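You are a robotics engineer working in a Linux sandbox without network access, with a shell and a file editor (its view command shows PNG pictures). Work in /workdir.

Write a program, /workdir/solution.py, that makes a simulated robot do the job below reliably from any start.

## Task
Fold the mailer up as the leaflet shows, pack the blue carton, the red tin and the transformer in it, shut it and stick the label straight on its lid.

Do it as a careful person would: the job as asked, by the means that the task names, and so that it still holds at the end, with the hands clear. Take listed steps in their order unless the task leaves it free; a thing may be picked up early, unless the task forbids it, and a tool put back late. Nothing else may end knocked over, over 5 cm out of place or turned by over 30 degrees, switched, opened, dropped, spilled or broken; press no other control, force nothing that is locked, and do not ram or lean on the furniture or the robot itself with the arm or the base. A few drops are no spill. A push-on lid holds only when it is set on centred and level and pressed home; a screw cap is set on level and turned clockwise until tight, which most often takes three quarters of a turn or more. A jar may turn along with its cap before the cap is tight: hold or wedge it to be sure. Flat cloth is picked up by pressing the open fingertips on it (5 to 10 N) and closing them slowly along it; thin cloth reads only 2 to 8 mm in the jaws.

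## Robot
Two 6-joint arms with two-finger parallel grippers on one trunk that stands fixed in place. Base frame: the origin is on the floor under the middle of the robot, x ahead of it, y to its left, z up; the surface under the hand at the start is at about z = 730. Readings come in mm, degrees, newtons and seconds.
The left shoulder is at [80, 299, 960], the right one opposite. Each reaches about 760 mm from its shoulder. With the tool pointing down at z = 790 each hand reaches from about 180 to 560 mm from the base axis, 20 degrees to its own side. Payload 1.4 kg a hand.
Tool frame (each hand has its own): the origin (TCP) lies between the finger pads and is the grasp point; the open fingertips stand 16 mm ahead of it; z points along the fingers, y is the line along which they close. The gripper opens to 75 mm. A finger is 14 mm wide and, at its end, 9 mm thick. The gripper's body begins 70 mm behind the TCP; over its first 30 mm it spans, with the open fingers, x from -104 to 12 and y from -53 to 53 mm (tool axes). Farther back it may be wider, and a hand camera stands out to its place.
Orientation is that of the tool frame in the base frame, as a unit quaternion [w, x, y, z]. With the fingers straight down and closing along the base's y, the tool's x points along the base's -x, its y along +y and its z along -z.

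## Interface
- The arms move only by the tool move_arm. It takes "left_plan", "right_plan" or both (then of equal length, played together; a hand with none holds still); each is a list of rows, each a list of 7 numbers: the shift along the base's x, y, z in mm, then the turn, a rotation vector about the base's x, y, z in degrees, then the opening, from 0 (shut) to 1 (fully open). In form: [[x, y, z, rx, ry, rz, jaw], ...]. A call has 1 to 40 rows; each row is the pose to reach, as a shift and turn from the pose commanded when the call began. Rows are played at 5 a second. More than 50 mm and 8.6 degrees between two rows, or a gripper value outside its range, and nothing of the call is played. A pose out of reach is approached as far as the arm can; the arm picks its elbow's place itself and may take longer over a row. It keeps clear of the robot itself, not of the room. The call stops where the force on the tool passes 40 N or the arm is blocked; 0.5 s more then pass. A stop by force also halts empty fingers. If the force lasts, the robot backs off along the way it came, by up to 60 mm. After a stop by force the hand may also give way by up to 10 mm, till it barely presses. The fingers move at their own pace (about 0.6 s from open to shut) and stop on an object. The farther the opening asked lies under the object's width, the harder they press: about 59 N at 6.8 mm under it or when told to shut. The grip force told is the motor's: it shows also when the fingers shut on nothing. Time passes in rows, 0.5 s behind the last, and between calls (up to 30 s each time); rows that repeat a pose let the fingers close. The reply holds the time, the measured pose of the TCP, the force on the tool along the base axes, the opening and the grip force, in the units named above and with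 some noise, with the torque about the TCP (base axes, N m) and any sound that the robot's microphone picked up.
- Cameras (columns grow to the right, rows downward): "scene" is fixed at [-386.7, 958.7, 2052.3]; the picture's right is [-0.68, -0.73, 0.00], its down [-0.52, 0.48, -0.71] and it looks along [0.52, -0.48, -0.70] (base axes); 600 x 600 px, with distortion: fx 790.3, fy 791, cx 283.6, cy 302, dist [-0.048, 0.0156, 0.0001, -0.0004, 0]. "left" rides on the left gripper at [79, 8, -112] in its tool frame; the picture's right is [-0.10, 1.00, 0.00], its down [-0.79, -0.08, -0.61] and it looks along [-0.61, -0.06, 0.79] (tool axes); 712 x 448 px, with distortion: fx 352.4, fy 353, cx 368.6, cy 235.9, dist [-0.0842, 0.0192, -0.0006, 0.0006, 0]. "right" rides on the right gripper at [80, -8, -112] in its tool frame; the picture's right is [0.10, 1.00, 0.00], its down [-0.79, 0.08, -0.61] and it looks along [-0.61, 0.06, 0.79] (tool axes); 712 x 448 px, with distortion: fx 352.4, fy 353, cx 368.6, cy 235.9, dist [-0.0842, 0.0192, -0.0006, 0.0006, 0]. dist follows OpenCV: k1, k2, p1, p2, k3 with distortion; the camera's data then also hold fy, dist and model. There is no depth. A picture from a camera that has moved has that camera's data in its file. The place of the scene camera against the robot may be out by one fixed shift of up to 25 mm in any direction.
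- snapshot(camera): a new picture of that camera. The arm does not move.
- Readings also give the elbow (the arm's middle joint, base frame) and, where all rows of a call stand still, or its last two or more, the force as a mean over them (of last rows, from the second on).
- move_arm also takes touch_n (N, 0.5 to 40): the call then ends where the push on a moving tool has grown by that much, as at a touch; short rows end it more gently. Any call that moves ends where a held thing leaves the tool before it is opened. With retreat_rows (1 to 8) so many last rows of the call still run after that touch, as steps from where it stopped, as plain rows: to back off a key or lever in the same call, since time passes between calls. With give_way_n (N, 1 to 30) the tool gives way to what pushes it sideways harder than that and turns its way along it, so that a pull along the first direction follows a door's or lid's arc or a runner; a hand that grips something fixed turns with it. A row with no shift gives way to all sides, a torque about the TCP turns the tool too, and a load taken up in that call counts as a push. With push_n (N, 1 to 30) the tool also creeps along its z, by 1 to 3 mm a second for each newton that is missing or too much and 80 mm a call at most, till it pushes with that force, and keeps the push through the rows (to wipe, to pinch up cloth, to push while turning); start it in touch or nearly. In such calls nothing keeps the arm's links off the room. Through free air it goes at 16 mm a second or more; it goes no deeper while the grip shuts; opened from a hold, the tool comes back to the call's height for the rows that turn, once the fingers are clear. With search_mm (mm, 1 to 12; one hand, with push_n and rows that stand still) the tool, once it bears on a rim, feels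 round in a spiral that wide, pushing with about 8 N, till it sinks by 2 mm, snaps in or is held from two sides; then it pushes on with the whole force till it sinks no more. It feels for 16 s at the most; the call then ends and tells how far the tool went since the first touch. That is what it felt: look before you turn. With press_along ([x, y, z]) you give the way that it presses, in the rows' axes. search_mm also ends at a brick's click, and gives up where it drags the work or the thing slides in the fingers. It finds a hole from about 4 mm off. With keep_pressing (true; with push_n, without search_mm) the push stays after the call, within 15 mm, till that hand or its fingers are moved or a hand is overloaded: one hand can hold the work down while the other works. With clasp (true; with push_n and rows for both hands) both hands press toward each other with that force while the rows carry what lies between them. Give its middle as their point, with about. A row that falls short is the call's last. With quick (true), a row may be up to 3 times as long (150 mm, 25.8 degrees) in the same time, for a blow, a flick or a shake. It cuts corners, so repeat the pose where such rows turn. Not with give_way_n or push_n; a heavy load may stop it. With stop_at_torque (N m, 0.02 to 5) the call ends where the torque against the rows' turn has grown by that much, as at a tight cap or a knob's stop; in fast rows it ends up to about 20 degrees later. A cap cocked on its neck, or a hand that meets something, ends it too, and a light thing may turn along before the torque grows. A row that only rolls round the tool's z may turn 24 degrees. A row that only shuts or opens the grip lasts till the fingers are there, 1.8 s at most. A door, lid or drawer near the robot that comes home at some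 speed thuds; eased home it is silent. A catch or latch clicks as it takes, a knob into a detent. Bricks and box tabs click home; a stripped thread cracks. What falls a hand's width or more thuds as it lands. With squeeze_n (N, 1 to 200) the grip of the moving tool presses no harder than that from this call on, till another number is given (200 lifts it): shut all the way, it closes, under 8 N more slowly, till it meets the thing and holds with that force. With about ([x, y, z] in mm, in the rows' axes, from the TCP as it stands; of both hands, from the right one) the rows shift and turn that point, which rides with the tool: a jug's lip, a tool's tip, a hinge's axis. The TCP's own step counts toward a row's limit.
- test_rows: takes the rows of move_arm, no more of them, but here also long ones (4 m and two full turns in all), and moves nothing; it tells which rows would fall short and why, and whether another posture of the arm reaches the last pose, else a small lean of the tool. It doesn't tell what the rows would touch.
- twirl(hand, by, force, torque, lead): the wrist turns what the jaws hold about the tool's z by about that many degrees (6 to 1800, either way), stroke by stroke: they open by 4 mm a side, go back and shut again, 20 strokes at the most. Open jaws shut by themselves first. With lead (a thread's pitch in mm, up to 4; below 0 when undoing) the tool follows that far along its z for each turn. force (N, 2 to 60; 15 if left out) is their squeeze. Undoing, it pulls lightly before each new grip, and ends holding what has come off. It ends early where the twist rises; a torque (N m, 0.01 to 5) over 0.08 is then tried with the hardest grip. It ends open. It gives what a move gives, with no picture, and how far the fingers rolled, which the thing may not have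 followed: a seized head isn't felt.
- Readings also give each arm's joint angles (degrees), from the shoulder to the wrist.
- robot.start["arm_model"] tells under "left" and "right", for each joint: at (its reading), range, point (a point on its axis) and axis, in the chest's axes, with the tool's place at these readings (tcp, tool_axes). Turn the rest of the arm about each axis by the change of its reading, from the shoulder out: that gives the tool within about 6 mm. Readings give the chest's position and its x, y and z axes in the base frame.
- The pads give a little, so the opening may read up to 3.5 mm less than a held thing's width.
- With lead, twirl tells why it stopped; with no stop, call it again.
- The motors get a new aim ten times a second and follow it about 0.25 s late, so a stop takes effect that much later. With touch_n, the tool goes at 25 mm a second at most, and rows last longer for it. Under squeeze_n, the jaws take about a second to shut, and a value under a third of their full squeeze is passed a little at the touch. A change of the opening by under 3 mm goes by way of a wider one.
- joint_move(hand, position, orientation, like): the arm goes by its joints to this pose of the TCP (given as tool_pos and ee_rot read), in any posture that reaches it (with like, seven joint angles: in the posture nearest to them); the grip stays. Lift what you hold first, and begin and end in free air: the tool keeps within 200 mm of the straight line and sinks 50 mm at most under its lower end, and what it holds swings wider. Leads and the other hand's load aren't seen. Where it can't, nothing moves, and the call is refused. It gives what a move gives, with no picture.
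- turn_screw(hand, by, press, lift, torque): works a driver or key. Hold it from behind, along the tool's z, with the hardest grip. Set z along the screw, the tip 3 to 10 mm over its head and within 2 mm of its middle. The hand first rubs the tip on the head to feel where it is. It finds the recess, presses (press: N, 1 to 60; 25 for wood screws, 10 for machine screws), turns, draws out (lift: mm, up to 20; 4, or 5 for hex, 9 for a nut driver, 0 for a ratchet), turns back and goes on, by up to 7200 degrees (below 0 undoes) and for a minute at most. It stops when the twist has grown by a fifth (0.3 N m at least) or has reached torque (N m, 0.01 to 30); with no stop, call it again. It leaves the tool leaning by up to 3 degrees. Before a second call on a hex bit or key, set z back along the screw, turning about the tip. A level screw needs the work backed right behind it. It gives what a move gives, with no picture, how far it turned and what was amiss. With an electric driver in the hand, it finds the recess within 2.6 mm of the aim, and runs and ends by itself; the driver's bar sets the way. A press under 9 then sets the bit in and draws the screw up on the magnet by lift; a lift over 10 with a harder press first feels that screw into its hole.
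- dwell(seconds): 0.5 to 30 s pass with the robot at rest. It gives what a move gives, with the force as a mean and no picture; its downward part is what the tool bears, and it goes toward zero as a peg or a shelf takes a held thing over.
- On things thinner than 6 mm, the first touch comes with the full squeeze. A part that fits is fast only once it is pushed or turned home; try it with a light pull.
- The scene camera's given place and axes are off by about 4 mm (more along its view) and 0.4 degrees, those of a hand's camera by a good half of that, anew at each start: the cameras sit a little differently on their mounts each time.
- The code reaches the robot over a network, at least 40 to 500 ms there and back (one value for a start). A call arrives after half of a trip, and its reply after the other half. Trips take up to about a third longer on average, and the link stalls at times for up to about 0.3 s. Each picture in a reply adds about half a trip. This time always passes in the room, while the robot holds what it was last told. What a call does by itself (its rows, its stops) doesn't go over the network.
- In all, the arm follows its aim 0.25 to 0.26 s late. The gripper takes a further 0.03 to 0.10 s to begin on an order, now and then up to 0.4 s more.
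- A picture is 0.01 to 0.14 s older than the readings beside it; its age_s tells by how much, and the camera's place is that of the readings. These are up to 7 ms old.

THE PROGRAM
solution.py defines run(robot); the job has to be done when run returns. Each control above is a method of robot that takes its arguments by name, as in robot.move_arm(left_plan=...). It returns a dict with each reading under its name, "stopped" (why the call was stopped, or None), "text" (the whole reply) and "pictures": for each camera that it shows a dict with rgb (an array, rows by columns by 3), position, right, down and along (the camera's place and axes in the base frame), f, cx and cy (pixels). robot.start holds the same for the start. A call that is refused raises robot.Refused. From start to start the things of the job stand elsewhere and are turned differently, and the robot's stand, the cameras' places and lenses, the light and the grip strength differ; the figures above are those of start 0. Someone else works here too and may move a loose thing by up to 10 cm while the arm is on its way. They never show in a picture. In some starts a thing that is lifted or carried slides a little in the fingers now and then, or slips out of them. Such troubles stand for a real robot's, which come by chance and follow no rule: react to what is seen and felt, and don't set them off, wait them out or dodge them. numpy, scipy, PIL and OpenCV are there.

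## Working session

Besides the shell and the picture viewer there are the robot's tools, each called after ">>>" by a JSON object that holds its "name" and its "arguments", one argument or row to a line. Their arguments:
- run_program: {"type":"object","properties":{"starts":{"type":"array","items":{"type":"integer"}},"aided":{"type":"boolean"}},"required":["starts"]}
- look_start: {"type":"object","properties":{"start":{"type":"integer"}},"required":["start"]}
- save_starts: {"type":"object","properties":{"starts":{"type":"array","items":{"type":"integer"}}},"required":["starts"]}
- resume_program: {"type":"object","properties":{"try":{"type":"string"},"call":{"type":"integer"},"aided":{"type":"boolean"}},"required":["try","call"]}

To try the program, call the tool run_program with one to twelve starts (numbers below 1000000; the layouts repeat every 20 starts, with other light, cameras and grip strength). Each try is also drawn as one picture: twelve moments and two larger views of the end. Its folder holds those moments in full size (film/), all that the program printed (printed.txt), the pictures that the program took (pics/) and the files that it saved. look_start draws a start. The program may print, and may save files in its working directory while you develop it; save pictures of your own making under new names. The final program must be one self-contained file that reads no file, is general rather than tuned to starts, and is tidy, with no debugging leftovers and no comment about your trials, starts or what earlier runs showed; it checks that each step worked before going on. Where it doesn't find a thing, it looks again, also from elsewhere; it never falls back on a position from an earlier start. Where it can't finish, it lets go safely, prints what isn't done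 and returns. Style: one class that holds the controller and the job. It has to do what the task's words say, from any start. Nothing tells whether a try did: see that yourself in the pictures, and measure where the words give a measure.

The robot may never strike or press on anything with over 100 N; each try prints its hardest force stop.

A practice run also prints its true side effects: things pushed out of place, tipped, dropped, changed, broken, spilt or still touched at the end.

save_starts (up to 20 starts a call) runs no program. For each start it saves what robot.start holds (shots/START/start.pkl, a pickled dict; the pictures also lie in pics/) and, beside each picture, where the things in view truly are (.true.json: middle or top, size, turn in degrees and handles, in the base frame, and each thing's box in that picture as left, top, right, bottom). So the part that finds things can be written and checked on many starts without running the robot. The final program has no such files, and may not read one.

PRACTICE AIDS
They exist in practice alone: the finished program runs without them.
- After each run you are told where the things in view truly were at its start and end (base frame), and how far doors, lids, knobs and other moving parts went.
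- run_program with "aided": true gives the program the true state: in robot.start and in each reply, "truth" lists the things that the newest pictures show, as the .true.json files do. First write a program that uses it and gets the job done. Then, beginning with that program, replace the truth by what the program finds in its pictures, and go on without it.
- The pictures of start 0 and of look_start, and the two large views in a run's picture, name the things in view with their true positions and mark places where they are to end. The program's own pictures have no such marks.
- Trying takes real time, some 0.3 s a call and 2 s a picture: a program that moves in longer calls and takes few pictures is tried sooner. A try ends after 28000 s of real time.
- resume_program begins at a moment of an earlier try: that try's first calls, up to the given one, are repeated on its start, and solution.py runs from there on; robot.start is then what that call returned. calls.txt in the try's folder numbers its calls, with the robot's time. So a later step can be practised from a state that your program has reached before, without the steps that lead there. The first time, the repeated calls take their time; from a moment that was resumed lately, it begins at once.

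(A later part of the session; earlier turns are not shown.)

```bash
cd /workdir; cat src/c_vision.py
```

```text
    # ---- cameras

    @staticmethod
    def white_balance(rgb):
        """The gains that give the green mat its usual colour."""
        ratios = np.log((rgb[:200] + 8.0) / (rgb[:200, :, 1:2] + 8.0)).reshape(-1, 3)
        mat = np.median(ratios[ratios[:, 0] < np.percentile(ratios[:, 0], 6) + 0.08], 0)
        return np.exp(np.clip([-0.21, 0, -0.11] - mat, -0.12, 0.12))

    def look(self, camera):
        return self.view(camera, self.robot.snapshot(camera=camera)["pictures"][camera])

    def view(self, camera, picture):
        """A picture with its lens, its corrected pose and its colour measures."""
        rgb = (picture["rgb"] * self.balance[camera]).astype(np.float32)
        axes = np.array([picture["right"], picture["down"], picture["along"]]).T
        view = dict(
            camera=camera, rgb=rgb, dist=np.array(picture["dist"], float),
            focal=np.array([picture["f"], picture.get("fy", picture["f"])]),
            centre=np.array([picture["cx"], picture["cy"]]),
            pos=np.array(picture["position"], float), rot=Rotation.from_matrix(axes).as_matrix(),
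            redness=np.log((rgb[..., 0] + 8) / (rgb[..., 1] + 8)),
            warmth=rgb[..., 0] - 0.5 * (rgb[..., 1] + rgb[..., 2]))
        view["card"] = (view["redness"] > 0.14).astype(np.float32) - (view["redness"] < -0.1)
        if camera in HANDS:
            view["q"] = self.joints(camera)
            pos, rot = self.chain(camera, view["q"])[:2]
            view["mount"] = rot.T @ (view["pos"] - pos), rot.T @ view["rot"]
            view["pos"], view["rot"] = self.camera_pose(view)
        return view

    def camera_pose(self, view, error=None):
        error = self.error[view["camera"]] if error is None else error
        pos, rot = self.true_pose(view["camera"], view["q"], error)
        offset, axes = view["mount"]
        return pos + rot @ (offset + error[12:15]), rot @ self.turn(*error[15:18]) @ axes

    @staticmethod
    def project(view, points, pose=None):
        pos, rot = pose or (view["pos"], view["rot"])
        c = (np.asarray(points, float) - pos) @ rot
        x, y = (np.clip(c[..., i] / np.maximum(c[..., 2], 1e-3), -9, 9) for i in (0, 1))
        k1, k2, p1, p2, k3 = view["dist"]
        r2 = np.minimum(x * x + y * y, 3.0)
        gain = 1 + r2 * (k1 + r2 * (k2 + r2 * k3))
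        u = x * gain + 2 * p1 * x * y + p2 * (r2 + 2 * x * x)
        v = y * gain + p1 * (r2 + 2 * y * y) + 2 * p2 * x * y
        return np.stack([u, v], -1) * view["focal"] + view["centre"]

    @staticmethod
    def sample(image, pixels):
        pixels = np.clip(pixels, -99, 9999).astype(np.float32)
        return cv2.remap(image, pixels[..., 0], pixels[..., 1], cv2.INTER_LINEAR)

    @staticmethod
    def hull_mask(view, shapes):
        """The pixels that the convex shapes around these sets of pixels cover."""
        mask = np.zeros(view["card"].shape, np.uint8)
        for pixels in shapes:
            cv2.fillConvexPoly(mask, cv2.convexHull(np.round(8 * pixels.reshape(-1, 2)).astype(np.int32)), 1, shift=3)
        return mask

    def plan_view(self, view, image, xs, ys, z):
        """The picture as seen from above, on a grid in the level plane at height z."""
        x, y = np.meshgrid(xs, ys, indexing="ij")
        return self.sample(image, self.project(view, np.stack([x, y, np.full(x.shape, z)], -1)))

    def gaze(self, target, rot, distance):
        """The waypoint from which a hand's camera sees the target just beyond the fingertips."""
        return Waypoint(target - rot @ (np.array([79, 0, -112]) + distance * np.array([-0.42, 0, 0.91])), rot, WIDE)

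    def peek(self, hand, target, distances, but=None):
        """A view of a target, from a place where the hand has room and nothing stands in between."""
        boxes, side = self.obstacles(but), SIDE[hand]

        def room_of(waypoint):
            ray = waypoint.pos + waypoint.rot @ [79, 0, -112] - target
            sight = np.c_[target + np.outer(np.linspace(50 / np.linalg.norm(ray), 1, 12), ray), np.full(12, 22)]
            return min(self.room(hand, waypoint, boxes, 36), self.gap(sight, boxes))

        goals = (self.gaze(target, self.turn(z=side * yaw) @ self.tilt(pitch, 0, 0), distance)
                 for pitch, distance, yaw in product((-8, -25, -42), distances, (0, -30, 30, -60, 60, -90)))
        self.travel(hand, self.best(goals, room_of, enough=8)[1], hold=1)
        return self.look(hand)

    # ---- seeing the mailer

    def outline_marks(self):
        """Points along each panel's outline on the flat blank: panel, place, and the directions along and out."""
        marks = []
        for index, panel in enumerate(PANELS.values()):
            outline = np.c_[panel.outline, np.zeros(len(panel.outline))]
            for a, b in zip(outline, np.roll(outline, -1, 0)):
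                along, count = self.unit(b - a), int(np.linalg.norm(b - a) / 5)
                out = np.cross(along, [0, 0, 1])
                out *= np.sign(out @ (a - outline.mean(0)))
                marks += [(index, a + (k + 0.5) / count * (b - a), along, out) for k in range(count)]
        return [np.array(column) for column in zip(*marks)]

    def folded(self, panels, points, box, folds):
        """Where points of the flat blank, each on the panel of its index, are in the room."""
        rots, shifts = map(np.array, zip(*self.frames(folds).values()))
        return self.placed(np.einsum("nij,...nj->...ni", rots[panels], points) + shifts[panels], box)

    def silhouette(self, view, box, folds, pose=None):
        shapes = []
        for (rot, shift), panel in zip(self.frames(folds).values(), PANELS.values()):
            corners = np.array([(*p, z) for z in (0, CARD) for p in panel.outline])
            corners = np.vstack([corners, (corners + np.roll(corners, 1, 0)) / 2])
            shapes.append(self.project(view, self.placed(corners @ rot.T + shift, box), pose))
        return self.hull_mask(view, shapes)

    def edges(self, view, box, folds, reach, pose=None):
        """Where card meets mat near the model's silhouette: panels, blank points, pixels and their normals."""
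        panels, points, along, out = self.marks
        pixels, ahead, outside, upper = self.project(view, self.folded(
            panels, np.array([points, points + along, points + out, points + [0, 0, CARD]]), box, folds), pose)
        across = self.unit(ahead - pixels)[:, ::-1] * [1, -1]
        across *= np.sign(np.sum(across * (outside - pixels), 1))[:, None]
        top = np.sum(across * (upper - pixels), 1) > 0
        pixels, points = np.where(top[:, None], upper, pixels), points + np.outer(top, [0, 0, CARD])
        covered = self.sample(self.silhouette(view, box, folds, pose), pixels + np.multiply.outer([2.5, 8], across))
        keep = ~covered.any(0) & np.all((pixels > 8) & (pixels < np.subtract(view["card"].shape[::-1], 8)), axis=1)
        keep[0] = True
        panels, points, pixels, across = panels[keep], points[keep], pixels[keep], across[keep]
        steps = np.arange(-reach - 6, reach + 6.01, 0.5)
        grid = pixels[:, None] + steps[None, :, None] * across[:, None]
        red, warm = (sum(self.sample(view[key], grid + k * across[:, None, ::-1] * [1, -1]) for k in (-1, 0, 1)) / 3
                     for key in ("redness", "warmth"))
        i = np.arange(12, len(steps) - 12)
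        drop = warm[:, i - 2] - warm[:, i + 2]
        score = drop * ((red[:, i - 6] > 0.12) & (np.minimum(red[:, i + 8], red[:, i + 12]) < -0.08))
        rows, peak = np.arange(len(points)), np.clip(score.argmax(1), 1, len(i) - 2)
        before, best, after = (drop[rows, peak + k] for k in (-1, 0, 1))
        shift = steps[i][peak] + np.clip((before - after) / np.minimum(before - 2 * best + after, -1e-6), -2, 2) / 4
        good = score[rows, peak] > 5
        return panels[good], points[good], (pixels + shift[:, None] * across)[good], across[good]

    def misfit(self, view, edges, box, folds, pose=None):
        panels, points, found, across = edges
        return np.sum((self.project(view, self.folded(panels, points, box, folds), pose) - found) * across, 1)

    def fit_mailer(self, views, box, loose):
        """The mailer's place and its loose folds that fit the views best, and the number of edge points that agree."""
        start = np.r_[box, [self.folds[name] for name in loose]]
        spread = np.r_[30, 30, 15, np.full(len(loose), 4.0)]
        x, agree = start, 0

        def folds_at(x):
            return {**self.folds, **dict(zip(loose, x[3:]))}

        for reach in (30, 20, 12, 7, 4):
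            edges = [self.edges(view, x[:3], folds_at(x), reach) for view in views]
            fit = least_squares(lambda x: np.concatenate(
                [self.misfit(v, e, x[:3], folds_at(x)) for v, e in zip(views, edges)] + [(x - start) / spread]),
                x, loss="cauchy", f_scale=max(1.0, reach / 5), max_nfev=12)
            x, agree = fit.x, np.sum(np.abs(fit.fun[:-len(x)]) < 1.8)
        return x[:3], folds_at(x), agree

    def likeness(self, view, box, folds):
        """How well the view shows card just inside the model's silhouette and mat just outside."""
        mask, kernel = self.silhouette(view, box, folds), np.ones((17, 17), np.uint8)
        return np.sum(view["card"] * (2.0 * mask - cv2.erode(mask, kernel) - cv2.dilate(mask, kernel)))

    def lookout(self, hand):
        return self.at([-20, SIDE[hand] * 230, 170], self.tilt(0, SIDE[hand] * 22, SIDE[hand] * -90), WIDE)

    def locate(self, loose=()):
        """Looks at the mailer from beside it and updates its place and the folds named; returns the views."""
        for _ in range(3):
            self.both(lambda h: self.via(h, self.lookout(h).rot, WIDE) + [self.lookout(h)], hold=1)
            self.resync()
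            views = [self.look(h) for h in HANDS]
            box, folds, agree = self.fit_mailer(views, self.box, loose)
            if agree >= 35 * len(views):
                self.box, self.folds = box, folds
                return views
            around = [self.box + [x, y, 0] for x in range(-108, 109, 12) for y in range(-108, 109, 12)]
            self.box = max(around, key=lambda box: sum(self.likeness(v, box, self.folds) for v in views))
        raise self.Failed("the mailer is not seen in the shape that it should have")

    def support(self, views, folds, rather_than):
        """From -1 to 1, how far the views speak for some fold angles and against others."""
        votes = pixels = 0
        for view in views:
            one, other = (self.silhouette(view, self.box, {**self.folds, **f}).astype(int) for f in (folds, rather_than))
            votes += np.sum(view["card"] * (one - other))
            pixels += np.sum(np.abs(view["card"] * (one - other)))
        return votes / (pixels + 100)

    # ---- seeing the goods and the label

    @staticmethod
    def colour(view, name):
        """From -1 to 1, how much each pixel looks like a colour."""
        if name not in view:
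            red, green, blue = np.log(view["rgb"] + 8).transpose(2, 0, 1)
            grey = np.minimum(0.13 - np.abs(red - green - 0.03), 0.16 - np.abs(blue - green + 0.04))
            if name == "white":
                mat = np.median(green[view["card"] < 0]) if (view["card"] < 0).any() else 4.6
                grey = np.minimum(grey, green - mat - 0.25)
            margin = {"blue": np.minimum(blue - green - 0.25, blue - red - 0.5), "grey": 2 * grey, "white": 2 * grey,
                      "red": np.minimum(red - green - 0.6, blue - green + 0.3),
                      "yellow": np.minimum(green - blue - 0.6, 3 * green - blue - 2 * red - 0.3)}[name]
            size = 9 if name == "white" else 5
            share = cv2.morphologyEx(np.clip(margin / 0.1, -1, 1), cv2.MORPH_CLOSE, np.ones((size, size), np.uint8))
            view[name] = cv2.GaussianBlur(share, (0, 0), 0.7) * (0.6 if name == "grey" else 1)
        return view[name]

    def spot(self, view, colour, z, near, reach):
        """The middle of the largest patch of a colour around a place, or None."""
        xs, ys = (np.arange(-reach, reach, 2.0) + middle for middle in near[:2])
        plan = (self.plan_view(view, self.colour(view, colour), xs, ys, z) > 0.3).astype(np.uint8)
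        plan[xs > self.home[0] + 370] = 0
        plan[:, ys > self.home[1] + 410] = 0
        plan = cv2.morphologyEx(plan, cv2.MORPH_OPEN, np.ones((2, 2), np.uint8))
        _, labels, _, middles = cv2.connectedComponentsWithStats(cv2.morphologyEx(plan, cv2.MORPH_CLOSE, np.ones((15, 15), np.uint8)))
        areas = np.bincount(labels.ravel(), plan.ravel())
        if areas.max() < 35:
            return None
        j, i = middles[areas.argmax()]
        return np.array([xs[0] + 2 * i, ys[0] + 2 * j, z])

    def attitude(self, pose):
        """The orientation in a thing's pose: x, y, z, yaw, and its tip about the room's x and y."""
        return self.turn(pose[4], pose[5]) @ self.turn(z=pose[3])

    def agreement(self, view, parts, pose):
        """The sum over a thing's drawn pixels of how well their colours agree with the view, and their weight."""
        rot = self.attitude(pose)
        solids = [(part, part.corners @ rot.T + pose[:3]) for part in parts]
        solids.sort(key=lambda solid: (solid[0].layer, -np.linalg.norm(solid[1].mean(0) - view["pos"])))
        shapes = [self.project(view, corners) for _, corners in solids]
        low, high = (np.clip(end, 0, view["card"].shape[::-1]).astype(int) for end in (
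            np.vstack(shapes).min(0) - 1, np.vstack(shapes).max(0) + 2))
        if min(high - low) < 3:
            return 0.0, 0.0
        drawn, weight = np.zeros((2, *(high - low)[::-1]), np.float32)
        for (part, _), pixels in zip(solids, shapes):
            fine = np.zeros(3 * np.array(drawn.shape), np.float32)
            cv2.fillConvexPoly(fine, cv2.convexHull(np.round(24 * (pixels - low) + 8).astype(np.int32)), 1, shift=3)
            cover = cv2.resize(fine, drawn.shape[::-1], interpolation=cv2.INTER_AREA)
            drawn += cover * (self.colour(view, part.colour)[low[1]:high[1], low[0]:high[0]] - drawn)
            weight += cover * ((0.6 if part.colour == "grey" else 1) - weight)
        return drawn.sum(), weight.sum()

    def fit_thing(self, views, parts, pose, spread, yaws=(0,)):
        """The pose near a given one in which a thing's drawing agrees best with the views, and how well, up to 1."""
        random, spread = np.random.default_rng(0), np.array(spread, float)
        weight = np.array([0, 0, 1, 0, 1, 1]) / (spread + 1e-6)

        def cost(trial):
            return 4 * np.sum(((trial - pose) * weight) ** 2) - sum(self.agreement(v, parts, trial)[0] for v in views)

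        def refine(mean, spread, rounds, count):
            for _ in range(rounds):
                best = np.array(sorted(mean + spread * random.standard_normal((count, 6)), key=cost)[:count // 5])
                mean, spread = best.mean(0), 0.6 * spread + 0.4 * np.sqrt(np.mean((best - mean) ** 2, 0))
            return mean

        rough = min((refine(pose + [0, 0, 0, yaw, 0, 0], spread, 5, 25) for yaw in yaws), key=cost)
        found = refine(rough, 0.6 * spread, 16, 40)
        score, weight_of_pixels = np.transpose([self.agreement(v, parts, found) for v in views])
        return found, np.min(score / (weight_of_pixels + 100))

    # ---- calibration, with the flat blank as the target

    def spot_blank(self, views):
        """A rough place of the flat blank: the best match of its shape, card inside, mat around."""
        cell = 4.0
        xs, ys = np.arange(0, 950, cell), np.arange(-350, 600, cell)
        evidence = sum(np.clip(self.plan_view(v, v["redness"], xs, ys, BOARD_Z + CARD) / 0.2, -1, 1) for v in views)
        best = (-np.inf, None)
        for yaw in range(-30, 31, 3):
            shape, kernel = np.zeros((130, 140), np.uint8), np.ones((11, 11), np.uint8)
            for panel in PANELS.values():
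                corners = np.array(panel.outline) @ self.turn(z=yaw)[:2, :2].T / cell + [45, 70]
                cv2.fillPoly(shape, [np.round(corners[:, ::-1]).astype(np.int32)], 1)
            rim, ring = shape - cv2.erode(shape, kernel), cv2.dilate(shape, kernel) - shape
            score = cv2.matchTemplate(evidence, (rim / rim.sum() - ring / ring.sum()).astype(np.float32), cv2.TM_CCORR)
            i, j = np.unravel_index(score.argmax(), score.shape)
            best = max(best, (score[i, j], (xs[i + 45], ys[j + 70], float(yaw))))
        return np.array(best[1])

    def match_blank(self, view):
        """Adds the blank's edges to a view whose pose is only roughly known; tells whether enough of them agree."""
        pos, rot = view["pos"], view["rot"]
        for reach in (30, 20, 12, 6, 3):
            edges = self.edges(view, self.box, {}, reach, (pos, rot))
            if len(edges[0]) < 40:
                return False
            pull = np.repeat([1, 3], 3) * (0.01 if reach < 10 else 0.1)
            fit = least_squares(
                lambda x: np.r_[self.misfit(view, edges, self.box, {}, (pos + x[:3], self.turn(*x[3:]) @ rot)), x * pull],
                np.zeros(6), loss="cauchy", f_scale=max(0.5, reach / 5))
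            pos, rot = pos + fit.x[:3], self.turn(*fit.x[3:]) @ rot
        close = np.abs(fit.fun[:-6]) < 1.2
        view["edges"] = [part[close] for part in edges]
        return close.sum() >= 50 and close.mean() > 0.7

    def fingertips_seen(self, views):
        """The two open fingertips in a hand's pictures, where they stand still against card and mat."""
        colour = np.mean([np.linalg.norm(v["rgb"] - v["rgb"].mean(2, keepdims=True), axis=2)
                          + 0.3 * v["rgb"].mean(2) for v in views], 0).astype(np.float32)
        found = []
        for near in self.project(views[0], FINGERTIPS, views[0]["mount"]):
            u, v = np.meshgrid(near[0] + np.arange(-28, 28, 0.25), near[1] + np.arange(-22, 40, 0.25))
            patch = self.sample(colour, np.stack([u, v], -1))
            finger, beyond = np.percentile(patch[-40:], 15), np.median(patch[:24])
            _, labels, stats, _ = cv2.connectedComponentsWithStats((patch < (finger + beyond) / 2).astype(np.uint8))
            if len(stats) < 2 or beyond < 1.5 * finger:
                return None
            mask = labels == 1 + stats[1:, cv2.CC_STAT_AREA].argmax()
            end = mask & (v < v[mask].min() + 4)
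            found.append([u[end].mean(), v[end].mean()])
        return np.array(found)

    def fit_arms(self, views):
        """Fits both arms' errors and the blank's place to the matched views; returns each view's misfit."""
        spread = np.repeat([0.4, 3, 8, 0.3, 1.5, 0.25, 3], 3)
        prior = np.r_[spread, spread, 100, 100, 30]
        centre = np.r_[np.zeros(42), self.box]
        own = {h: [v for v in views if v["camera"] == h] for h in HANDS}
        tips = {h: self.fingertips_seen(own[h]) if len(own[h]) > 3 else None for h in HANDS}

        def errors(x):
            return {"left": x[:21], "right": x[21:42]}

        def of_views(x):
            for view in views:
                _, points, found, across = view["edges"]
                pixels = self.project(view, self.placed(points, x[42:]), self.camera_pose(view, errors(x)[view["camera"]]))
                yield np.sum((pixels - found) * across, 1) / np.sqrt(len(points))

        def of_tips(x):
            for hand, error in errors(x).items():
                if tips[hand] is not None:
                    offset, axes = own[hand][0]["mount"]
                    mount = offset + error[12:15], self.turn(*error[15:18]) @ axes
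                    yield 0.7 * (self.project(own[hand][0], FINGERTIPS, mount) - tips[hand]).ravel()

        fit = least_squares(lambda x: np.concatenate([*of_views(x), *of_tips(x), 0.25 * (x - centre) / prior]),
                            np.r_[self.error["left"], self.error["right"], self.box], x_scale=prior, max_nfev=12)
        self.error, self.box = errors(fit.x), fit.x[42:]
        self.goal = dict.fromkeys(HANDS)
        return np.array([np.linalg.norm(r) for r in of_views(fit.x)])

    def study_blank(self, hand, views):
        """Adds views of the blank from many postures of one arm."""
        side = SIDE[hand]
        for yaw, pitch, roll, ahead, distance in (
                (0, 10, 0, 10, 320), (-40, 5, 0, 20, 290), (-80, -5, 0, 20, 260), (-90, -22, 0, 10, 300), (-90, -45, 10, 20, 290),
                (-50, -30, -20, 60, 240),
                (0, -20, -25, 90, 240), (35, 0, -30, 30, 260), (0, 15, 10, 0, 230), (-30, 0, 25, 20, 250),
                (0, -30, 0, 130, 230)):
            rot = self.turn(z=side * yaw) @ self.tilt(pitch, -side * roll, 0)
            goals = (self.gaze(self.placed([ahead - back, side * (20 + back), 0]), rot, distance) for back in range(0, 81, 20))
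            goal = next((g for g in goals if self.posture(hand, g.pos, g.rot)[1] > 3), None)
            if goal:
                self.go(hand, [goal], hold=1)
                view = self.look(hand)
                if self.match_blank(view):
                    views.append(view)
                    if sum(v["camera"] == hand for v in views) in (1, 3):
                        self.fit_arms(views)
        self.go(hand, [self.parked(hand)])

    def calibrate(self):
        """Finds the blank, and from views of it how the arms' readings differ from their true poses."""
        first = [self.view(camera, picture) for camera, picture in self.robot.start["pictures"].items()]
        self.both(lambda hand: [self.parked(hand)])
        for _ in range(3):
            self.box, views = self.spot_blank(first), []
            for hand in HANDS:
                self.study_blank(hand, views)
            if all(sum(v["camera"] == h for v in views) >= 5 for h in HANDS) and self.fit_arms(views).max() < 3:
                self.home = self.box.copy()
                return
            self.error = {h: np.zeros(21) for h in HANDS}
            self.both(lambda hand: [self.gaze(np.array([400.0, 50 + SIDE[hand] * 150, BOARD_Z]), DOWN, 380)], hold=1)
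            first = [self.look(camera) for camera in ("scene", *HANDS)]
            self.both(lambda hand: [self.parked(hand)])
        raise self.Failed("the flat mailer was not found")
```

```bash
cd /workdir; cat src/d_fold.py
```

```text
    # ---- holding and feeling

    def check(self, holds, otherwise):
        if not holds:
            raise self.Failed(otherwise)

    def has_card(self, hand):
        return 0.7 < self.width(hand) < 6

    def hold_down(self, hand, place, rot, over, force=22):
        """Presses a lying panel on the board with the shut fingers."""
        corner = min(((x, y, TIP) for x in (-6, 7) for y in (-7.5, 7.5)), key=lambda p: (rot @ p)[2])

        def tip(z, share=0.0):
            return self.at([*place, CARD + z], rot, 0, corner, (0, 0, -share * force))

        depth = 2
        self.reach(hand, [tip(z) for z in (over, 20, 12, 5, 2, -1)] + [tip(-depth, 0.7)], hold=1)
        for _ in range(4):
            missing = force - self.state[hand + "_wrist_force"][2]
            if missing < 4:
                break
            depth += missing / 5
            self.go(hand, [tip(-depth, 0.7)], step=2, hold=1)

    def hold_floor(self, hand):
        self.hold_down(hand, (-41, 47 * SIDE[hand]), self.tilt(-2, 21 * SIDE[hand], -86 * SIDE[hand]), 128)

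    def leave_floor(self, hand):
        here = self.here(hand)
        self.go(hand, [self.moved(here, [4 * (z > 0), SIDE[hand] * y, z]) for y, z in ((0, 0), (0, 20), (25, 90), (110, 130))])

    def feel_board(self, hand, at_height, on_tool):
        """The height at which a fingertip's corner meets the board."""
        self.go(hand, [at_height(6)])
        for z in np.arange(0, -8, -1.5):
            self.go(hand, [at_height(z)], step=2, hold=1)
            if self.state[hand + "_wrist_force"][2] > 4.5:
                break
        return self.fingertip(hand, on_tool)[2]

    def overshoot(self, hand):
        """How far the fingertips stand beyond their waypoint, in the mailer's axes."""
        (pos, rot), goal = self.pose(hand), self.goal[hand]
        return (pos - goal.pos + TIP * (rot - goal.rot)[:, 2]) @ self.turn(z=self.box[2])

    def follow(self, hand):
        """Takes the mailer to be where the hand that holds it has got to."""
        self.box[:2] = self.placed(self.overshoot(hand))[:2]
        self.goal[hand] = None

    # ---- front and back wall

    def front_grip(self, front, jaw=0.0, back=0.0, out=0.0, centred=False):
        """The right hand at the front wall's edge. Past the wrist's reach the jaws open and one finger presses on."""
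        over = max(0, front - 122)
        jaw = max(jaw, 3 + 0.45 * over if over else 0)
        point = self.on("front", {"back": back, "front": front}, (-103.5 - 0.7 * out, 25 - 0.7 * out, 0), lying="back")
        return self.at(point + [0.1 * over, 0, 0], self.tilt(back + front - over - 90, -52, 90), jaw,
                       (0, max(CARD, 0 if centred else jaw) / 2, TIP), np.array([6.75, 0, -13.5]) * min(1, over / 20))

    def ear_grip(self, back, jaw=0.0, tool=None, out=0.0, centred=False):
        """The left hand at the flat left ear of the back wall, which it turns the wall by."""
        tool = back if tool is None else tool
        over = max(0, tool - 122)
        jaw = max(jaw, 3 + 0.45 * over if over else 0)
        centred = centred or not jaw
        point = self.on("left back ear", {"back": back}, (101, 108 + out, centred * CARD / 2))
        return self.at(point - [0.1 * over, 0, 0], self.tilt(90 - tool + over, 32, 90), jaw,
                       (0, 0 if centred else -jaw / 2, TIP), np.array([-4, 0, -6]) * min(1, over / 8))

    def lift_floor(self):
        """With the back wall held down, rolls the floor up by the front edge; ends with that edge pinched.

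        A first small lift leaves the edge a little off the board, and tells where it gives under the finger."""
        low, high, corner = self.tilt(-4, -34, 90), self.tilt(-27.3, -36, 71.7), (7, WIDE / 2, TIP)

        def flat(x, z, force=0.0):
            return self.at([x, 20, z], low, WIDE, corner, (force, 0, 0))

        def lifted(angle, share=1.0, sink=0.0):
            point = self.on("front", {"back": angle, "front": angle / 4}, (sink - 117.5, 20, 0), lying="back")
            return self.at(point + [1 + give * np.interp(angle, [40, 75], [1, 0]), 0, board - 2],
                           self.blend(low, high, (angle - 25) / 35), WIDE, corner,
                           (share * np.interp(angle, [20, 45, 65], [7, 5, 2]), 0, 0))

        self.reach("right", [flat(-110, 70), flat(-121, 30)])
        board, give = self.feel_board("right", lambda z: flat(-121, z), corner), 0
        self.go("right", [flat(-121, board - 1)] + [flat(-116, board - 1, 7)] * 2 + [lifted(a) for a in (2, 5, 10, 16, 16)], step=10)
        give = self.overshoot("right")[0]
        if give > 11:
            self.go("right", [flat(-110, 70)])
            return False
        self.go("right", [lifted(a) for a in (19, 22, 22, 15, 8)] + [flat(-119, 4), flat(-122, 2), flat(-122, board - 2.5)], hold=1)
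        self.go("right", [flat(-121, board - 1)] + [flat(give - 116, board - 1, 7)] * 2 + [lifted(a) for a in (2, 5, 10, 16)], step=10)
        self.go("right", [lifted(a, 1, max(0, a - 62)) for a in (22, 28, 34, 41, 48, 56, 64, 70, 76, 82)])
        self.wait(5)
        self.go("right", [lifted(a, 0.3, 20) for a in (70, 60, 50)])
        self.go("right", [self.front_grip(3, jaw, back=52) for jaw in (WIDE, 45, 19)])
        self.go("right", [self.front_grip(3, back=52)], hold=3)
        return self.has_card("right")

    def make_room(self):
        """Pushes a blank that lies close to the robot outward, by the near edges of its inner walls."""
        way = min(NEAREST - self.box[0], 28)
        corner = {hand: (7, 7.5 * SIDE[hand], TIP) for hand in HANDS}

        def tip(hand, x, z):
            return self.at([x, SIDE[hand] * 185, z], self.tilt(3, 8 * SIDE[hand], -90 * SIDE[hand]), 0, corner[hand])

        if way > 4:
            self.move({h: self.via(h, tip(h, 0, 0).rot) + [tip(h, -62, 90), tip(h, -62, 20)] for h in HANDS})
            board = {h: self.feel_board(h, lambda z: tip(h, -62, z), corner[h]) for h in HANDS}
            self.both(lambda h: [tip(h, -62, board[h]), tip(h, way - 53, board[h]), tip(h, way - 60, 4), tip(h, way - 62, 40)], step=8)
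            self.box[0] += way
            self.locate()

    def raise_front(self):
        self.make_room()
        self.hold_down("left", (95, 70), self.tilt(16, 37.2, -100.4), 78)
        self.check(any(self.lift_floor() for _ in range(4)), "the front edge could not be lifted")
        here = self.here("left")
        self.go("left", [here, self.moved(here, back=30), self.moved(here, [-45, 70, 50], back=35)])
        path = [self.front_grip(front, back=back) for back, front in ((45, 12), (35, 28), (25, 45), (15, 63), (6, 80), (0, 90))]
        self.box[0] = min(self.box[0], self.home[0] + 4)
        self.go("right", path + [self.front_grip(a) for a in (92, 100, 112, 122)], hold=1)
        self.follow("right")
        self.go("right", [self.front_grip(a) for a in (127, 132, 138, 144, 149)], hold=1)
        self.wait(8)
        self.go("right", [self.front_grip(a, 16.5) for a in (144, 138, 130, 123, 115, 107, 99)]
                + [self.front_grip(88, 16.5, centred=True)])
        self.go("right", [self.front_grip(88, jaw, centred=True) for jaw in (7.5, 0)], hold=2)
        self.folds.update(front=84, back=40)
        self.check(self.has_card("right"), "the front wall did not stay in the hand")

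    def raise_back(self):
        beside = self.ear_grip(40, WIDE, 80, out=60, centred=True)
        self.reach("left", [self.moved(beside, [0, 0, 60])]
                   + [self.ear_grip(45, 60, 72, out, centred=True) for out in (40, 0)], hold=1)
        self.go("left", [self.ear_grip(back, jaw, max(72, back)) for back, jaw in (
            (40, 45), (50, 34), (60, 22.5), (70, 15), (80, 9), (82, 0))], hold=3)
        self.check(self.has_card("left"), "the back wall's ear was missed")
        self.go("right", [self.front_grip(88, jaw, out=out, centred=True) for jaw, out in (
            (7.5, 0), (16.5, 0), (16.5, 50), (16.5, 110))] + [self.parked("right")])
        self.go("left", [self.ear_grip(a) for a in (90, 100, 111, 122)], hold=1)
        self.follow("left")
        self.go("left", [self.ear_grip(a) for a in (127, 132, 138, 143)], hold=1)
        self.wait(8)
        self.go("left", [self.ear_grip(a, 16.5) for a in (138, 130, 123, 114, 105, 96)]
                + [self.ear_grip(a, jaw, out=out, centred=True) for a, jaw, out in ((85, 22.5, 0), (80, 30, 0), (80, 30, 70))])
        self.folds.update(back=74)
        self.locate(("front", "back", "lid"))
        self.check(self.folds["front"] > 70 and self.folds["back"] > 55, "the front and back wall do not stand")

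    # ---- side walls

    def fold_ear(self, hand, wall):
        """Sweeps an ear in with the pad of one finger, well past square so that it stays in."""
        ear, side, end = f"{hand} {wall} ear", SIDE[hand], 1 if wall == "back" else -1
        opening, postures = EAR_SWEEP[ear]

        def sweep(angle, share=1.0, up=0.0, jaw=None):
            folds = {**self.folds, ear: angle}
            gap = np.interp(angle, [25, 85, 100, 115], [opening, 10, 10, 0])
            point = end * np.interp(angle, [0, 70, 100, 150], [71, 79, 80, 78]), side * 136, -4.5
            rot = self.tilt(*(np.interp(angle, (-8, 40, 90, 150), column) for column in zip(*postures)))
            return self.at(self.on(ear, folds, point) + [0, 0, up], rot, gap if jaw is None else jaw,
                           (0, -end * (gap / 2 + 3.75), 14),
                           share * np.interp(angle, [0, 20, 160], [0, 1.5, 2.5]) * self.normal(ear, folds))

        start = sweep(-8 if wall == "back" else -14, 0)
        self.reach(hand, [self.moved(start, [end * x, side * y, z]) for x, y, z in (
            (5, 42, 95), (10, 30, 35), (10, 8, 8), (0, 0, 0))])
        self.go(hand, [sweep(a) for a in (0, 10, 20, 32, 45, 60, 75, 90, 102, 114, 126, 138, 155)], hold=18)
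        up = -10 if hand == "left" else 0
        back = [sweep(a, share, up * k, 0) for a, share, k in (
            (140, 0.5, 0.2), (125, 0.3, 0.7), (110, 0.1, 1), (95, 0, 1), (78, 0, 1), (78, 0, 1), (78, 0, 1))]
        self.go(hand, back + [self.moved(back[-1], [-8, side * 25, 10]), self.moved(back[-1], [-10, side * 45, 60])])
        self.folds[ear] = 91

    def secure_ear(self, hand, wall):
        """Folds an ear in, again if need be, till the hand's camera sees that it no longer stands out."""
        ear = f"{hand} {wall} ear"
        for _ in range(3):
            self.fold_ear(hand, wall)
            self.reach(hand, [self.lookout(hand)], hold=1)
            if self.support([self.look(hand)], {ear: 90}, {ear: 5}) > 0:
                return
        raise self.Failed(f"the {ear} did not stay in")

    def slide_out(self):
        """Squares the mailer up by its front wall, far enough from the robot for the wrists to have room."""
        def grip(front, jaw=0.0, out=0.0):
            return self.front_grip(front, jaw, out=out, centred=True)

        self.reach("right", [grip(88, 34, 110), grip(86, 34, 50), grip(86, 34), grip(88, 22.5), grip(88, 11), grip(88)], hold=3)
        self.check(self.has_card("right"), "the front wall was missed")
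        self.box = np.array([max(352, self.home[0]), self.home[1], 0])
        self.go("right", [self.moved(grip(90), [0, 0, 3])], step=8, hold=2)
        self.go("right", [grip(90, 7.5), grip(90, 16.5), grip(90, 16.5, 50), grip(90, 16.5, 110)])

    def side_folds(self, hand, outer, top, inner):
        return {hand + " outer": outer, hand + " top": top, hand + " inner": inner}

    def crease_side(self, hand):
        """Lifts the side's far edge by friction, so that it stays up far enough for a finger to get under it."""
        side = SIDE[hand]
        rot, corner = self.tilt(-16, 2 * side, 0), (7, -7.5 * side, TIP)

        def tip(y, z, force=0.0):
            return self.at([-6, side * y, z], rot, 0, corner, (0, -side * force, 0))

        def edge(outer, top, inner, force=5.0, sink=1.5):
            point = self.on(hand + " inner", self.side_folds(hand, outer, top, inner), (0, side * 215.6, CARD / 2))
            return tip(side * point[1] - give, board + point[2] - CARD / 2 - sink, force)

        def catch():
            return [tip(221.5, board - 1)] + [tip(215 - give, board - 1, 5)] * 2 + [edge(1, 1, 1), edge(3, 3, 2), edge(5, 5, 4)]

        self.reach(hand, [tip(222, 110), tip(222, 60)])
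        board, give = self.feel_board(hand, lambda z: tip(222, z), corner), 0
        self.go(hand, catch() + [edge(8, 7, 6)], step=10, hold=1)
        give = -side * self.overshoot(hand)[1] - 1.5
        if give > 9:
            return False
        self.go(hand, [tip(214, 15, 3), tip(220, 4), tip(223, 2), tip(223, board - 2.5)], hold=1)
        self.go(hand, catch() + [edge(7, 10, 7), edge(8, 20, 10, 4, 2.5), edge(8, 33, 12, 4, 3), edge(8, 48, 14, 3, 3)], step=10, hold=6)
        self.go(hand, [edge(5, 38, 8, 1, 3), edge(0, 27, 2, 0, 3), tip(222, 26)], step=10)
        return True

    def rolling(self, hand, outer, curl, out=0.0):
        """The fingers on the inner wall as the side rises and curls in; they open to straddle the outer wall."""
        side, angle = SIDE[hand], outer + curl
        folds = self.side_folds(hand, outer, 0.75 * curl, 0.25 * curl)
        point = self.on(hand + " inner", folds, (-10, side * (158.5 + np.interp(angle, [36, 100, 240], [48, 38, 42])), -4.5))
        lean = np.interp(angle, [60, 130], [26, 30])
        gap = (96.3 - side * point[1] + np.interp(angle, [150, 200], [12, 0])) / self.cos(lean) - 3.75
        gap = np.interp(angle, [125, 160], [0, 1]) * np.clip(gap, 0, WIDE)
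        push = self.normal(hand + " inner", folds) * np.interp(angle, [30, 60, 130, 240], [0, 2, 2.5, 3])
        push[1] *= np.interp(angle, [100, 130], [1, 0])
        rot = self.turn(x=-side * lean) @ self.tilt(-np.interp(angle, [70, 170], [14, 19]), 0, 0)
        return self.at(point + [0, side * out, 0], rot, gap, (0, -side * (gap / 2 + 3.75), 12), push)

    def closing(self, hand, curl, lean, depth, clear=1.0, force=2.5):
        """One finger outside the outer wall, the other on the inner wall as it swings down."""
        side, top = SIDE[hand], min(95, curl - 35)
        folds = self.side_folds(hand, 89, top, curl - top)
        point = self.on(hand + " inner", folds, (-12, side * (158.5 + depth), -4.2))
        if curl > 155:
            point[2] = max(point[2], 62.4 + depth * self.cos(curl) + 4.2 * self.sin(curl))
        span = 94.3 + clear - side * point[1]
        gap = span / self.cos(lean) if lean > 0 else span * self.cos(lean) - (59.8 - point[2]) * self.sin(lean)
        gap = np.clip(gap - 3.75, 0, WIDE)
        return self.at(point, self.turn(x=-side * lean) @ self.tilt(-21, 0, 0), gap, (0, -side * (gap / 2 + 3.75), 12),
                       self.normal(hand + " inner", folds) * [force, 0, force])

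    def raise_side(self, hand):
        """Gets a finger under the side's far edge and carries the side up till its outer wall stands."""
        def low(outer, by, out=0.0):
            return self.moved(self.rolling(hand, outer, 40, out), [0, 0, -by])

        for _ in range(3):
            if self.crease_side(hand):
                self.go(hand, [low(-6, -10, 22), low(-6, 8, 22), low(-6, 8, 11)])
                self.go(hand, [low(0, 8, 3), low(8, 6), low(18, 4), low(32, 2)] + [self.rolling(hand, *angles) for angles in (
                    (46, 40), (60, 40), (75, 40), (84, 44), (85, 55))], step=12)
                views = [self.look(h) for h in HANDS]
                if self.support(views, self.side_folds(hand, 83, 40, 15), self.side_folds(hand, 10, 20, 5)) > 0:
                    return
            self.go(hand, [self.moved(self.here(hand), [0, 20 * SIDE[hand], 50])])
        raise self.Failed(f"the {hand} side did not come up")

    def square_walls(self):
        """The left hand pushes the front wall upright and holds the back wall so, which lowers the ears' tips."""
        rot, here = self.tilt(-2, 25, -86), self.here("left")

        def behind(front, up=0.0):
            return self.at(self.on("front", {"front": front}, (-105, 55, -4.5)) + [0, 0, up], rot, 0, (0, 3.75, 14))

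        self.go("left", [here, self.moved(here, [8, 0, 20]), self.moved(here, [8, 20, 75]), behind(55, 45), behind(60)])
        self.go("left", [behind(a) for a in (70, 80, 87, 92)], hold=1)
        self.go("left", [behind(80), behind(70), behind(66, 60), self.at([-50, 170, 150], rot)])
        self.reach("left", [self.moved(self.ear_grip(70, 60, 80, 60, centred=True), [0, 0, 60])]
                   + [self.ear_grip(72, 52, 80, out, centred=True) for out in (40, 0)], hold=1)
        self.go("left", [self.ear_grip(66, 34, 80), self.ear_grip(76, 19, 82), self.ear_grip(86, 9),
                         self.ear_grip(88), self.ear_grip(89)], hold=3)
        self.check(self.has_card("left"), "the back wall's ear was missed")

    def latch_side(self, hand):
        """Swings the inner wall down, squeezes it to the outer wall and draws it down till its tabs click."""
        self.go(hand, [self.closing(hand, *pose) for pose in (
            (102, 27, 42), (112, 22, 43), (124, 12, 45), (135, 3, 47), (146, -5, 49), (156, -10, 50))], step=12)
        home = self.closing(hand, 181, -9, 48, clear=0, force=0)
        shut = home._replace(jaw=0)
        self.clicked = False
        self.go(hand, [self.closing(hand, 164, -10, 50), self.closing(hand, 171, -10, 49), self.closing(hand, 177, -10, 48, -1),
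                       home._replace(jaw=home.jaw - 2.25), shut], hold=4, squeeze_n=45)
        self.go(hand, [shut], hold=4, squeeze_n=8)
        for depth, force in ((2, 5), (4, 9), (6, 12)):
            self.go(hand, [self.moved(shut, [0, 0, -depth])._replace(push=force * shut.rot[:, 2])], hold=2)
            if self.clicked:
                break
        self.go(hand, [self.here(hand, 0), self.here(hand, 26)], hold=2, squeeze_n=200)
        free = self.here(hand, 52)._replace(rot=self.turn(z=self.box[2]) @ self.tilt(-21, 0, 0))
        self.go(hand, [self.moved(free, [-5, 0, z]) for z in (8, 70, 110)])
        self.folds.update(self.side_folds(hand, 89, 82, 98), front=86, back=88)

    def seat_side(self, hand):
        """Checks that a rolled wall stands, and presses its top down level."""
        def above(z, force=0.0):
            return self.at([-18, SIDE[hand] * 88.5, z], self.tilt(-21, 0, 0), 0, (7, 0, TIP), (0, 0, -force))

        views = self.locate(("front", "back", "lid"))
        self.check(self.support(views, {}, self.side_folds(hand, 55, 60, 45)) > 0, f"the {hand} wall did not latch")
        self.reach(hand, [above(130), above(80)])
        lag = self.settle(hand, above(68), tries=2) * [1, 1, 0]
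        self.go(hand, [self.moved(above(z, force), lag) for z, force in ((65, 0), (62, 0), (60, 8), (58, 14), (56, 20))], hold=4)
        self.go(hand, [above(66), above(110)])
        self.check(self.clicked, f"the tabs of the {hand} wall did not click")
        self.folds.update(self.side_folds(hand, 89.5, 87, 93))

    def fold_right_ears(self):
        self.hold_floor("left")
        self.secure_ear("right", "back")
        self.leave_floor("left")
        self.slide_out()
        self.locate(("front", "back", "lid"))

    def fold_right_side(self):
        self.hold_floor("left")
        self.secure_ear("right", "front")
        self.raise_side("right")
        self.square_walls()
        self.go("right", [self.rolling("right", 85, curl) for curl in (72, 90)], step=12)
        self.latch_side("right")
        self.go("left", [self.ear_grip(a, jaw, out=out, centred=True) for a, jaw, out in (
            (88, 11, 0), (87, 22.5, 0), (87, 30, 0), (87, 30, 70))])
        self.seat_side("right")

    def fold_left_side(self):
        self.hold_floor("right")
        for wall in ("back", "front"):
            self.secure_ear("left", wall)
        self.raise_side("left")
        self.go("left", [self.rolling("left", 85, curl) for curl in (72, 90)], step=12)
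        self.leave_floor("right")
        self.latch_side("left")
        self.seat_side("left")

    # ---- the lid

    def fold_wings(self):
        """Pinches both wings up, then squeezes them against the lid so that they stay square to it."""
        def posture(hand):
            return self.tilt(0, 47, -90) if hand == "left" else self.tilt(0, -50, 90)

        def wing(hand, angle, x, y, z):
            return self.on(hand + " wing", {**self.folds, hand + " wing": angle}, (x, SIDE[hand] * y, z))

        def pinch(hand, angle, jaw=0.0, back=0.0):
            rot = self.turn(z=SIDE[hand] * angle) @ posture(hand)
            return self.moved(self.at(wing(hand, angle, 187.5, 118, CARD / 2), rot, jaw), back=back)

        def claw(hand, angle, force=0.0, gap=42.0, out=0.0):
            return self.at(wing(hand, angle, 185.5, 115, 0) + [0, SIDE[hand] * out, 0], posture(hand), gap,
                           (-6, -SIDE[hand] * gap / 2, TIP), (0, -SIDE[hand] * force, 0))

        def release(hand, gap, out=0.0):
            point = self.on("lid", self.folds, (185.5, SIDE[hand] * 56, -gap / 12)) + [0, SIDE[hand] * out, 0.4 * out]
            return self.at(point, posture(hand), gap, (-6, SIDE[hand] * gap / 2, TIP))

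        self.both(lambda h: [pinch(h, 0, 45, back=70), pinch(h, 0, 45)], hold=1)
        self.both(lambda h: [pinch(h, 0, 22.5), pinch(h, 0)], hold=3)
        self.check(all(map(self.has_card, HANDS)), "a wing of the lid was missed")
        self.both(lambda h: [pinch(h, angle) for angle in (15, 30, 45, 60, 72, 84)], hold=8)
        self.both(lambda h: [pinch(h, 70), pinch(h, 55), pinch(h, 48, 11), pinch(h, 46, 22.5), pinch(h, 46, 22.5, 50)])
        self.both(lambda h: [claw(h, 35, out=45), claw(h, 35, out=8)], hold=1)
        self.both(lambda h: [claw(h, *pose) for pose in ((45, 1), (60, 2), (75, 3), (90, 4), (105, 4))], step=12, hold=1)
        self.both(lambda h: [claw(h, *pose) for pose in ((118, 4, 36), (130, 3, 29), (141, 2.5, 23), (152, 2, 17))], step=12, hold=1)
        self.wait(2)
        self.both(lambda h: [release(h, *pose) for pose in ((30,), (50,), (70,), (70,), (70,), (70, 40), (70, 100))], step=20)
        self.folds.update({hand + " wing": 88 for hand in HANDS})
        views = self.locate(("lid", "flap"))
        self.check(all(self.support(views, {}, {hand + " wing": 45}) > 0 for hand in HANDS), "the lid's wings did not stay in")

    def crease_flap(self):
        """Pinches the tuck flap over and presses it on with the rear finger, so that it stays bent."""
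        def grip(flap, tool, jaw=0.0, back=0.0):
            point = self.on("flap", {**self.folds, "flap": flap}, (270, -35, CARD / 2))
            return self.moved(self.at(point, self.tilt(-tool, -54, 90), jaw, (0, 0, 12)), back=back)

        def press(flap, tool, force, jaw=60.0):
            point = self.on("flap", {**self.folds, "flap": flap}, (269, -35, 0))
            return self.at(point, self.tilt(-tool, -54, 90), jaw, (0, -jaw / 2, TIP), (0.15 * force, 0, -force))

        rest = self.folds["flap"]
        self.reach("right", [grip(rest, rest, 45, back=70), grip(rest, rest, 45)], hold=1)
        self.go("right", [grip(rest, rest, 22.5), grip(rest, rest)], hold=3)
        self.check(self.has_card("right"), "the tuck flap was missed")
        self.go("right", [grip(a, a) for a in (15, 30, 45, 60, 74) if a > rest], hold=1)
        self.go("right", [press(76, 74, force, jaw) for jaw, force in ((7.5, 3), (22.5, 5), (37.5, 5), (60, 5))], hold=1)
        self.go("right", [press(87, 68, 5.5), press(99, 62, 6), press(112, 56, 6)], hold=1)
        for force in np.arange(6.7, 11, 0.7):
            if self.fingertip("right", (0, -30, TIP))[2] < 169:
                break
            self.go("right", [press(112, 56, force)], hold=1)
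        self.wait(4)
        self.go("right", [press(100, 56, 4), press(80, 56, 1), press(58, 56, 0), self.moved(press(45, 52, 0), back=70)])
        self.folds["flap"] = 68
        self.locate(("lid", "flap"))
        self.check(self.folds["flap"] > 52, "the tuck flap did not stay bent")

    def shut_lid(self):
        """Grips lid and flap across their crease, carries the flap in behind the front wall and presses the lid down."""
        def posture(pitch):
            return self.turn(z=-5 - self.box[2]) @ self.tilt(-pitch, -66, 90)

        def ridge(lid, flap, push=(0, 0, 0), gap=None, depth=29):
            folds = {"back": 91.3, "lid": lid - 1.3, "flap": flap}
            point, opposite = self.on("flap", folds, (232 + depth, -25, 0)), self.on("lid", folds, (232 - depth, -25, 0))
            gap = gap or np.linalg.norm(point - opposite)
            return self.at(point, posture(max(-30, lid - 90 + flap / 2)), gap, (7, gap / 2, TIP), push)

        def carried(lid):
            return ridge(lid, 118, (3 * self.sin(lid - 30), 0, -3 * self.cos(lid - 30)))

        def pressed(lid, pitch, gap, force):
            folds = {"back": 91.3, "lid": lid - 1.3}
            return self.at(self.on("lid", folds, (203, -25, 0)), posture(pitch), gap, (7, -gap / 2, TIP),
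                           force * self.normal("lid", folds))

        above = self.moved(ridge(-2, 50, gap=64, depth=32), [0, 0, 10])
        self.reach("right", [self.moved(above, [0, -80, 30]), above, ridge(-2, 56, gap=64, depth=32)], hold=1)
        self.go("right", [ridge(lid, flap, (1, 0, -force), 64, 32) for lid, flap, force in (
            (-3, 68, 1), (-3, 80, 3), (-2, 92, 4), (0, 104, 5))], step=10, hold=1)
        self.go("right", [ridge(1, 107, (0, 0, -5), 50, 31), ridge(2, 112, (-0.5, 0, -4), 40, 30), carried(3)], hold=2)
        self.go("right", [carried(lid) for lid in (12, 21, 30, 38, 46, 54, 60)], step=10, hold=1)
        self.go("right", [carried(66), carried(73)], step=10, hold=1)
        self.go("right", [pressed(74, 34, 34, 3), pressed(74, 24, 42, 3), pressed(75, 14, 52, 3), pressed(76, 4, 60, 3)], hold=1)
        self.go("right", [pressed(81, 0, 62, 5), pressed(86, 0, 62, 7), pressed(92, 0, 62, 9)], step=8, hold=1)
        self.wait(4)
        self.go("right", [pressed(88, 0, 62, 0), pressed(70, 0, 62, 0), self.moved(pressed(70, 0, 62, 0), [0, 0, 50])])
        self.folds.update(front=84.5, back=91.3, lid=90, flap=89)
        self.locate(("front", "lid"))
        self.check(self.folds["lid"] > 85, "the lid did not stay shut")
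```

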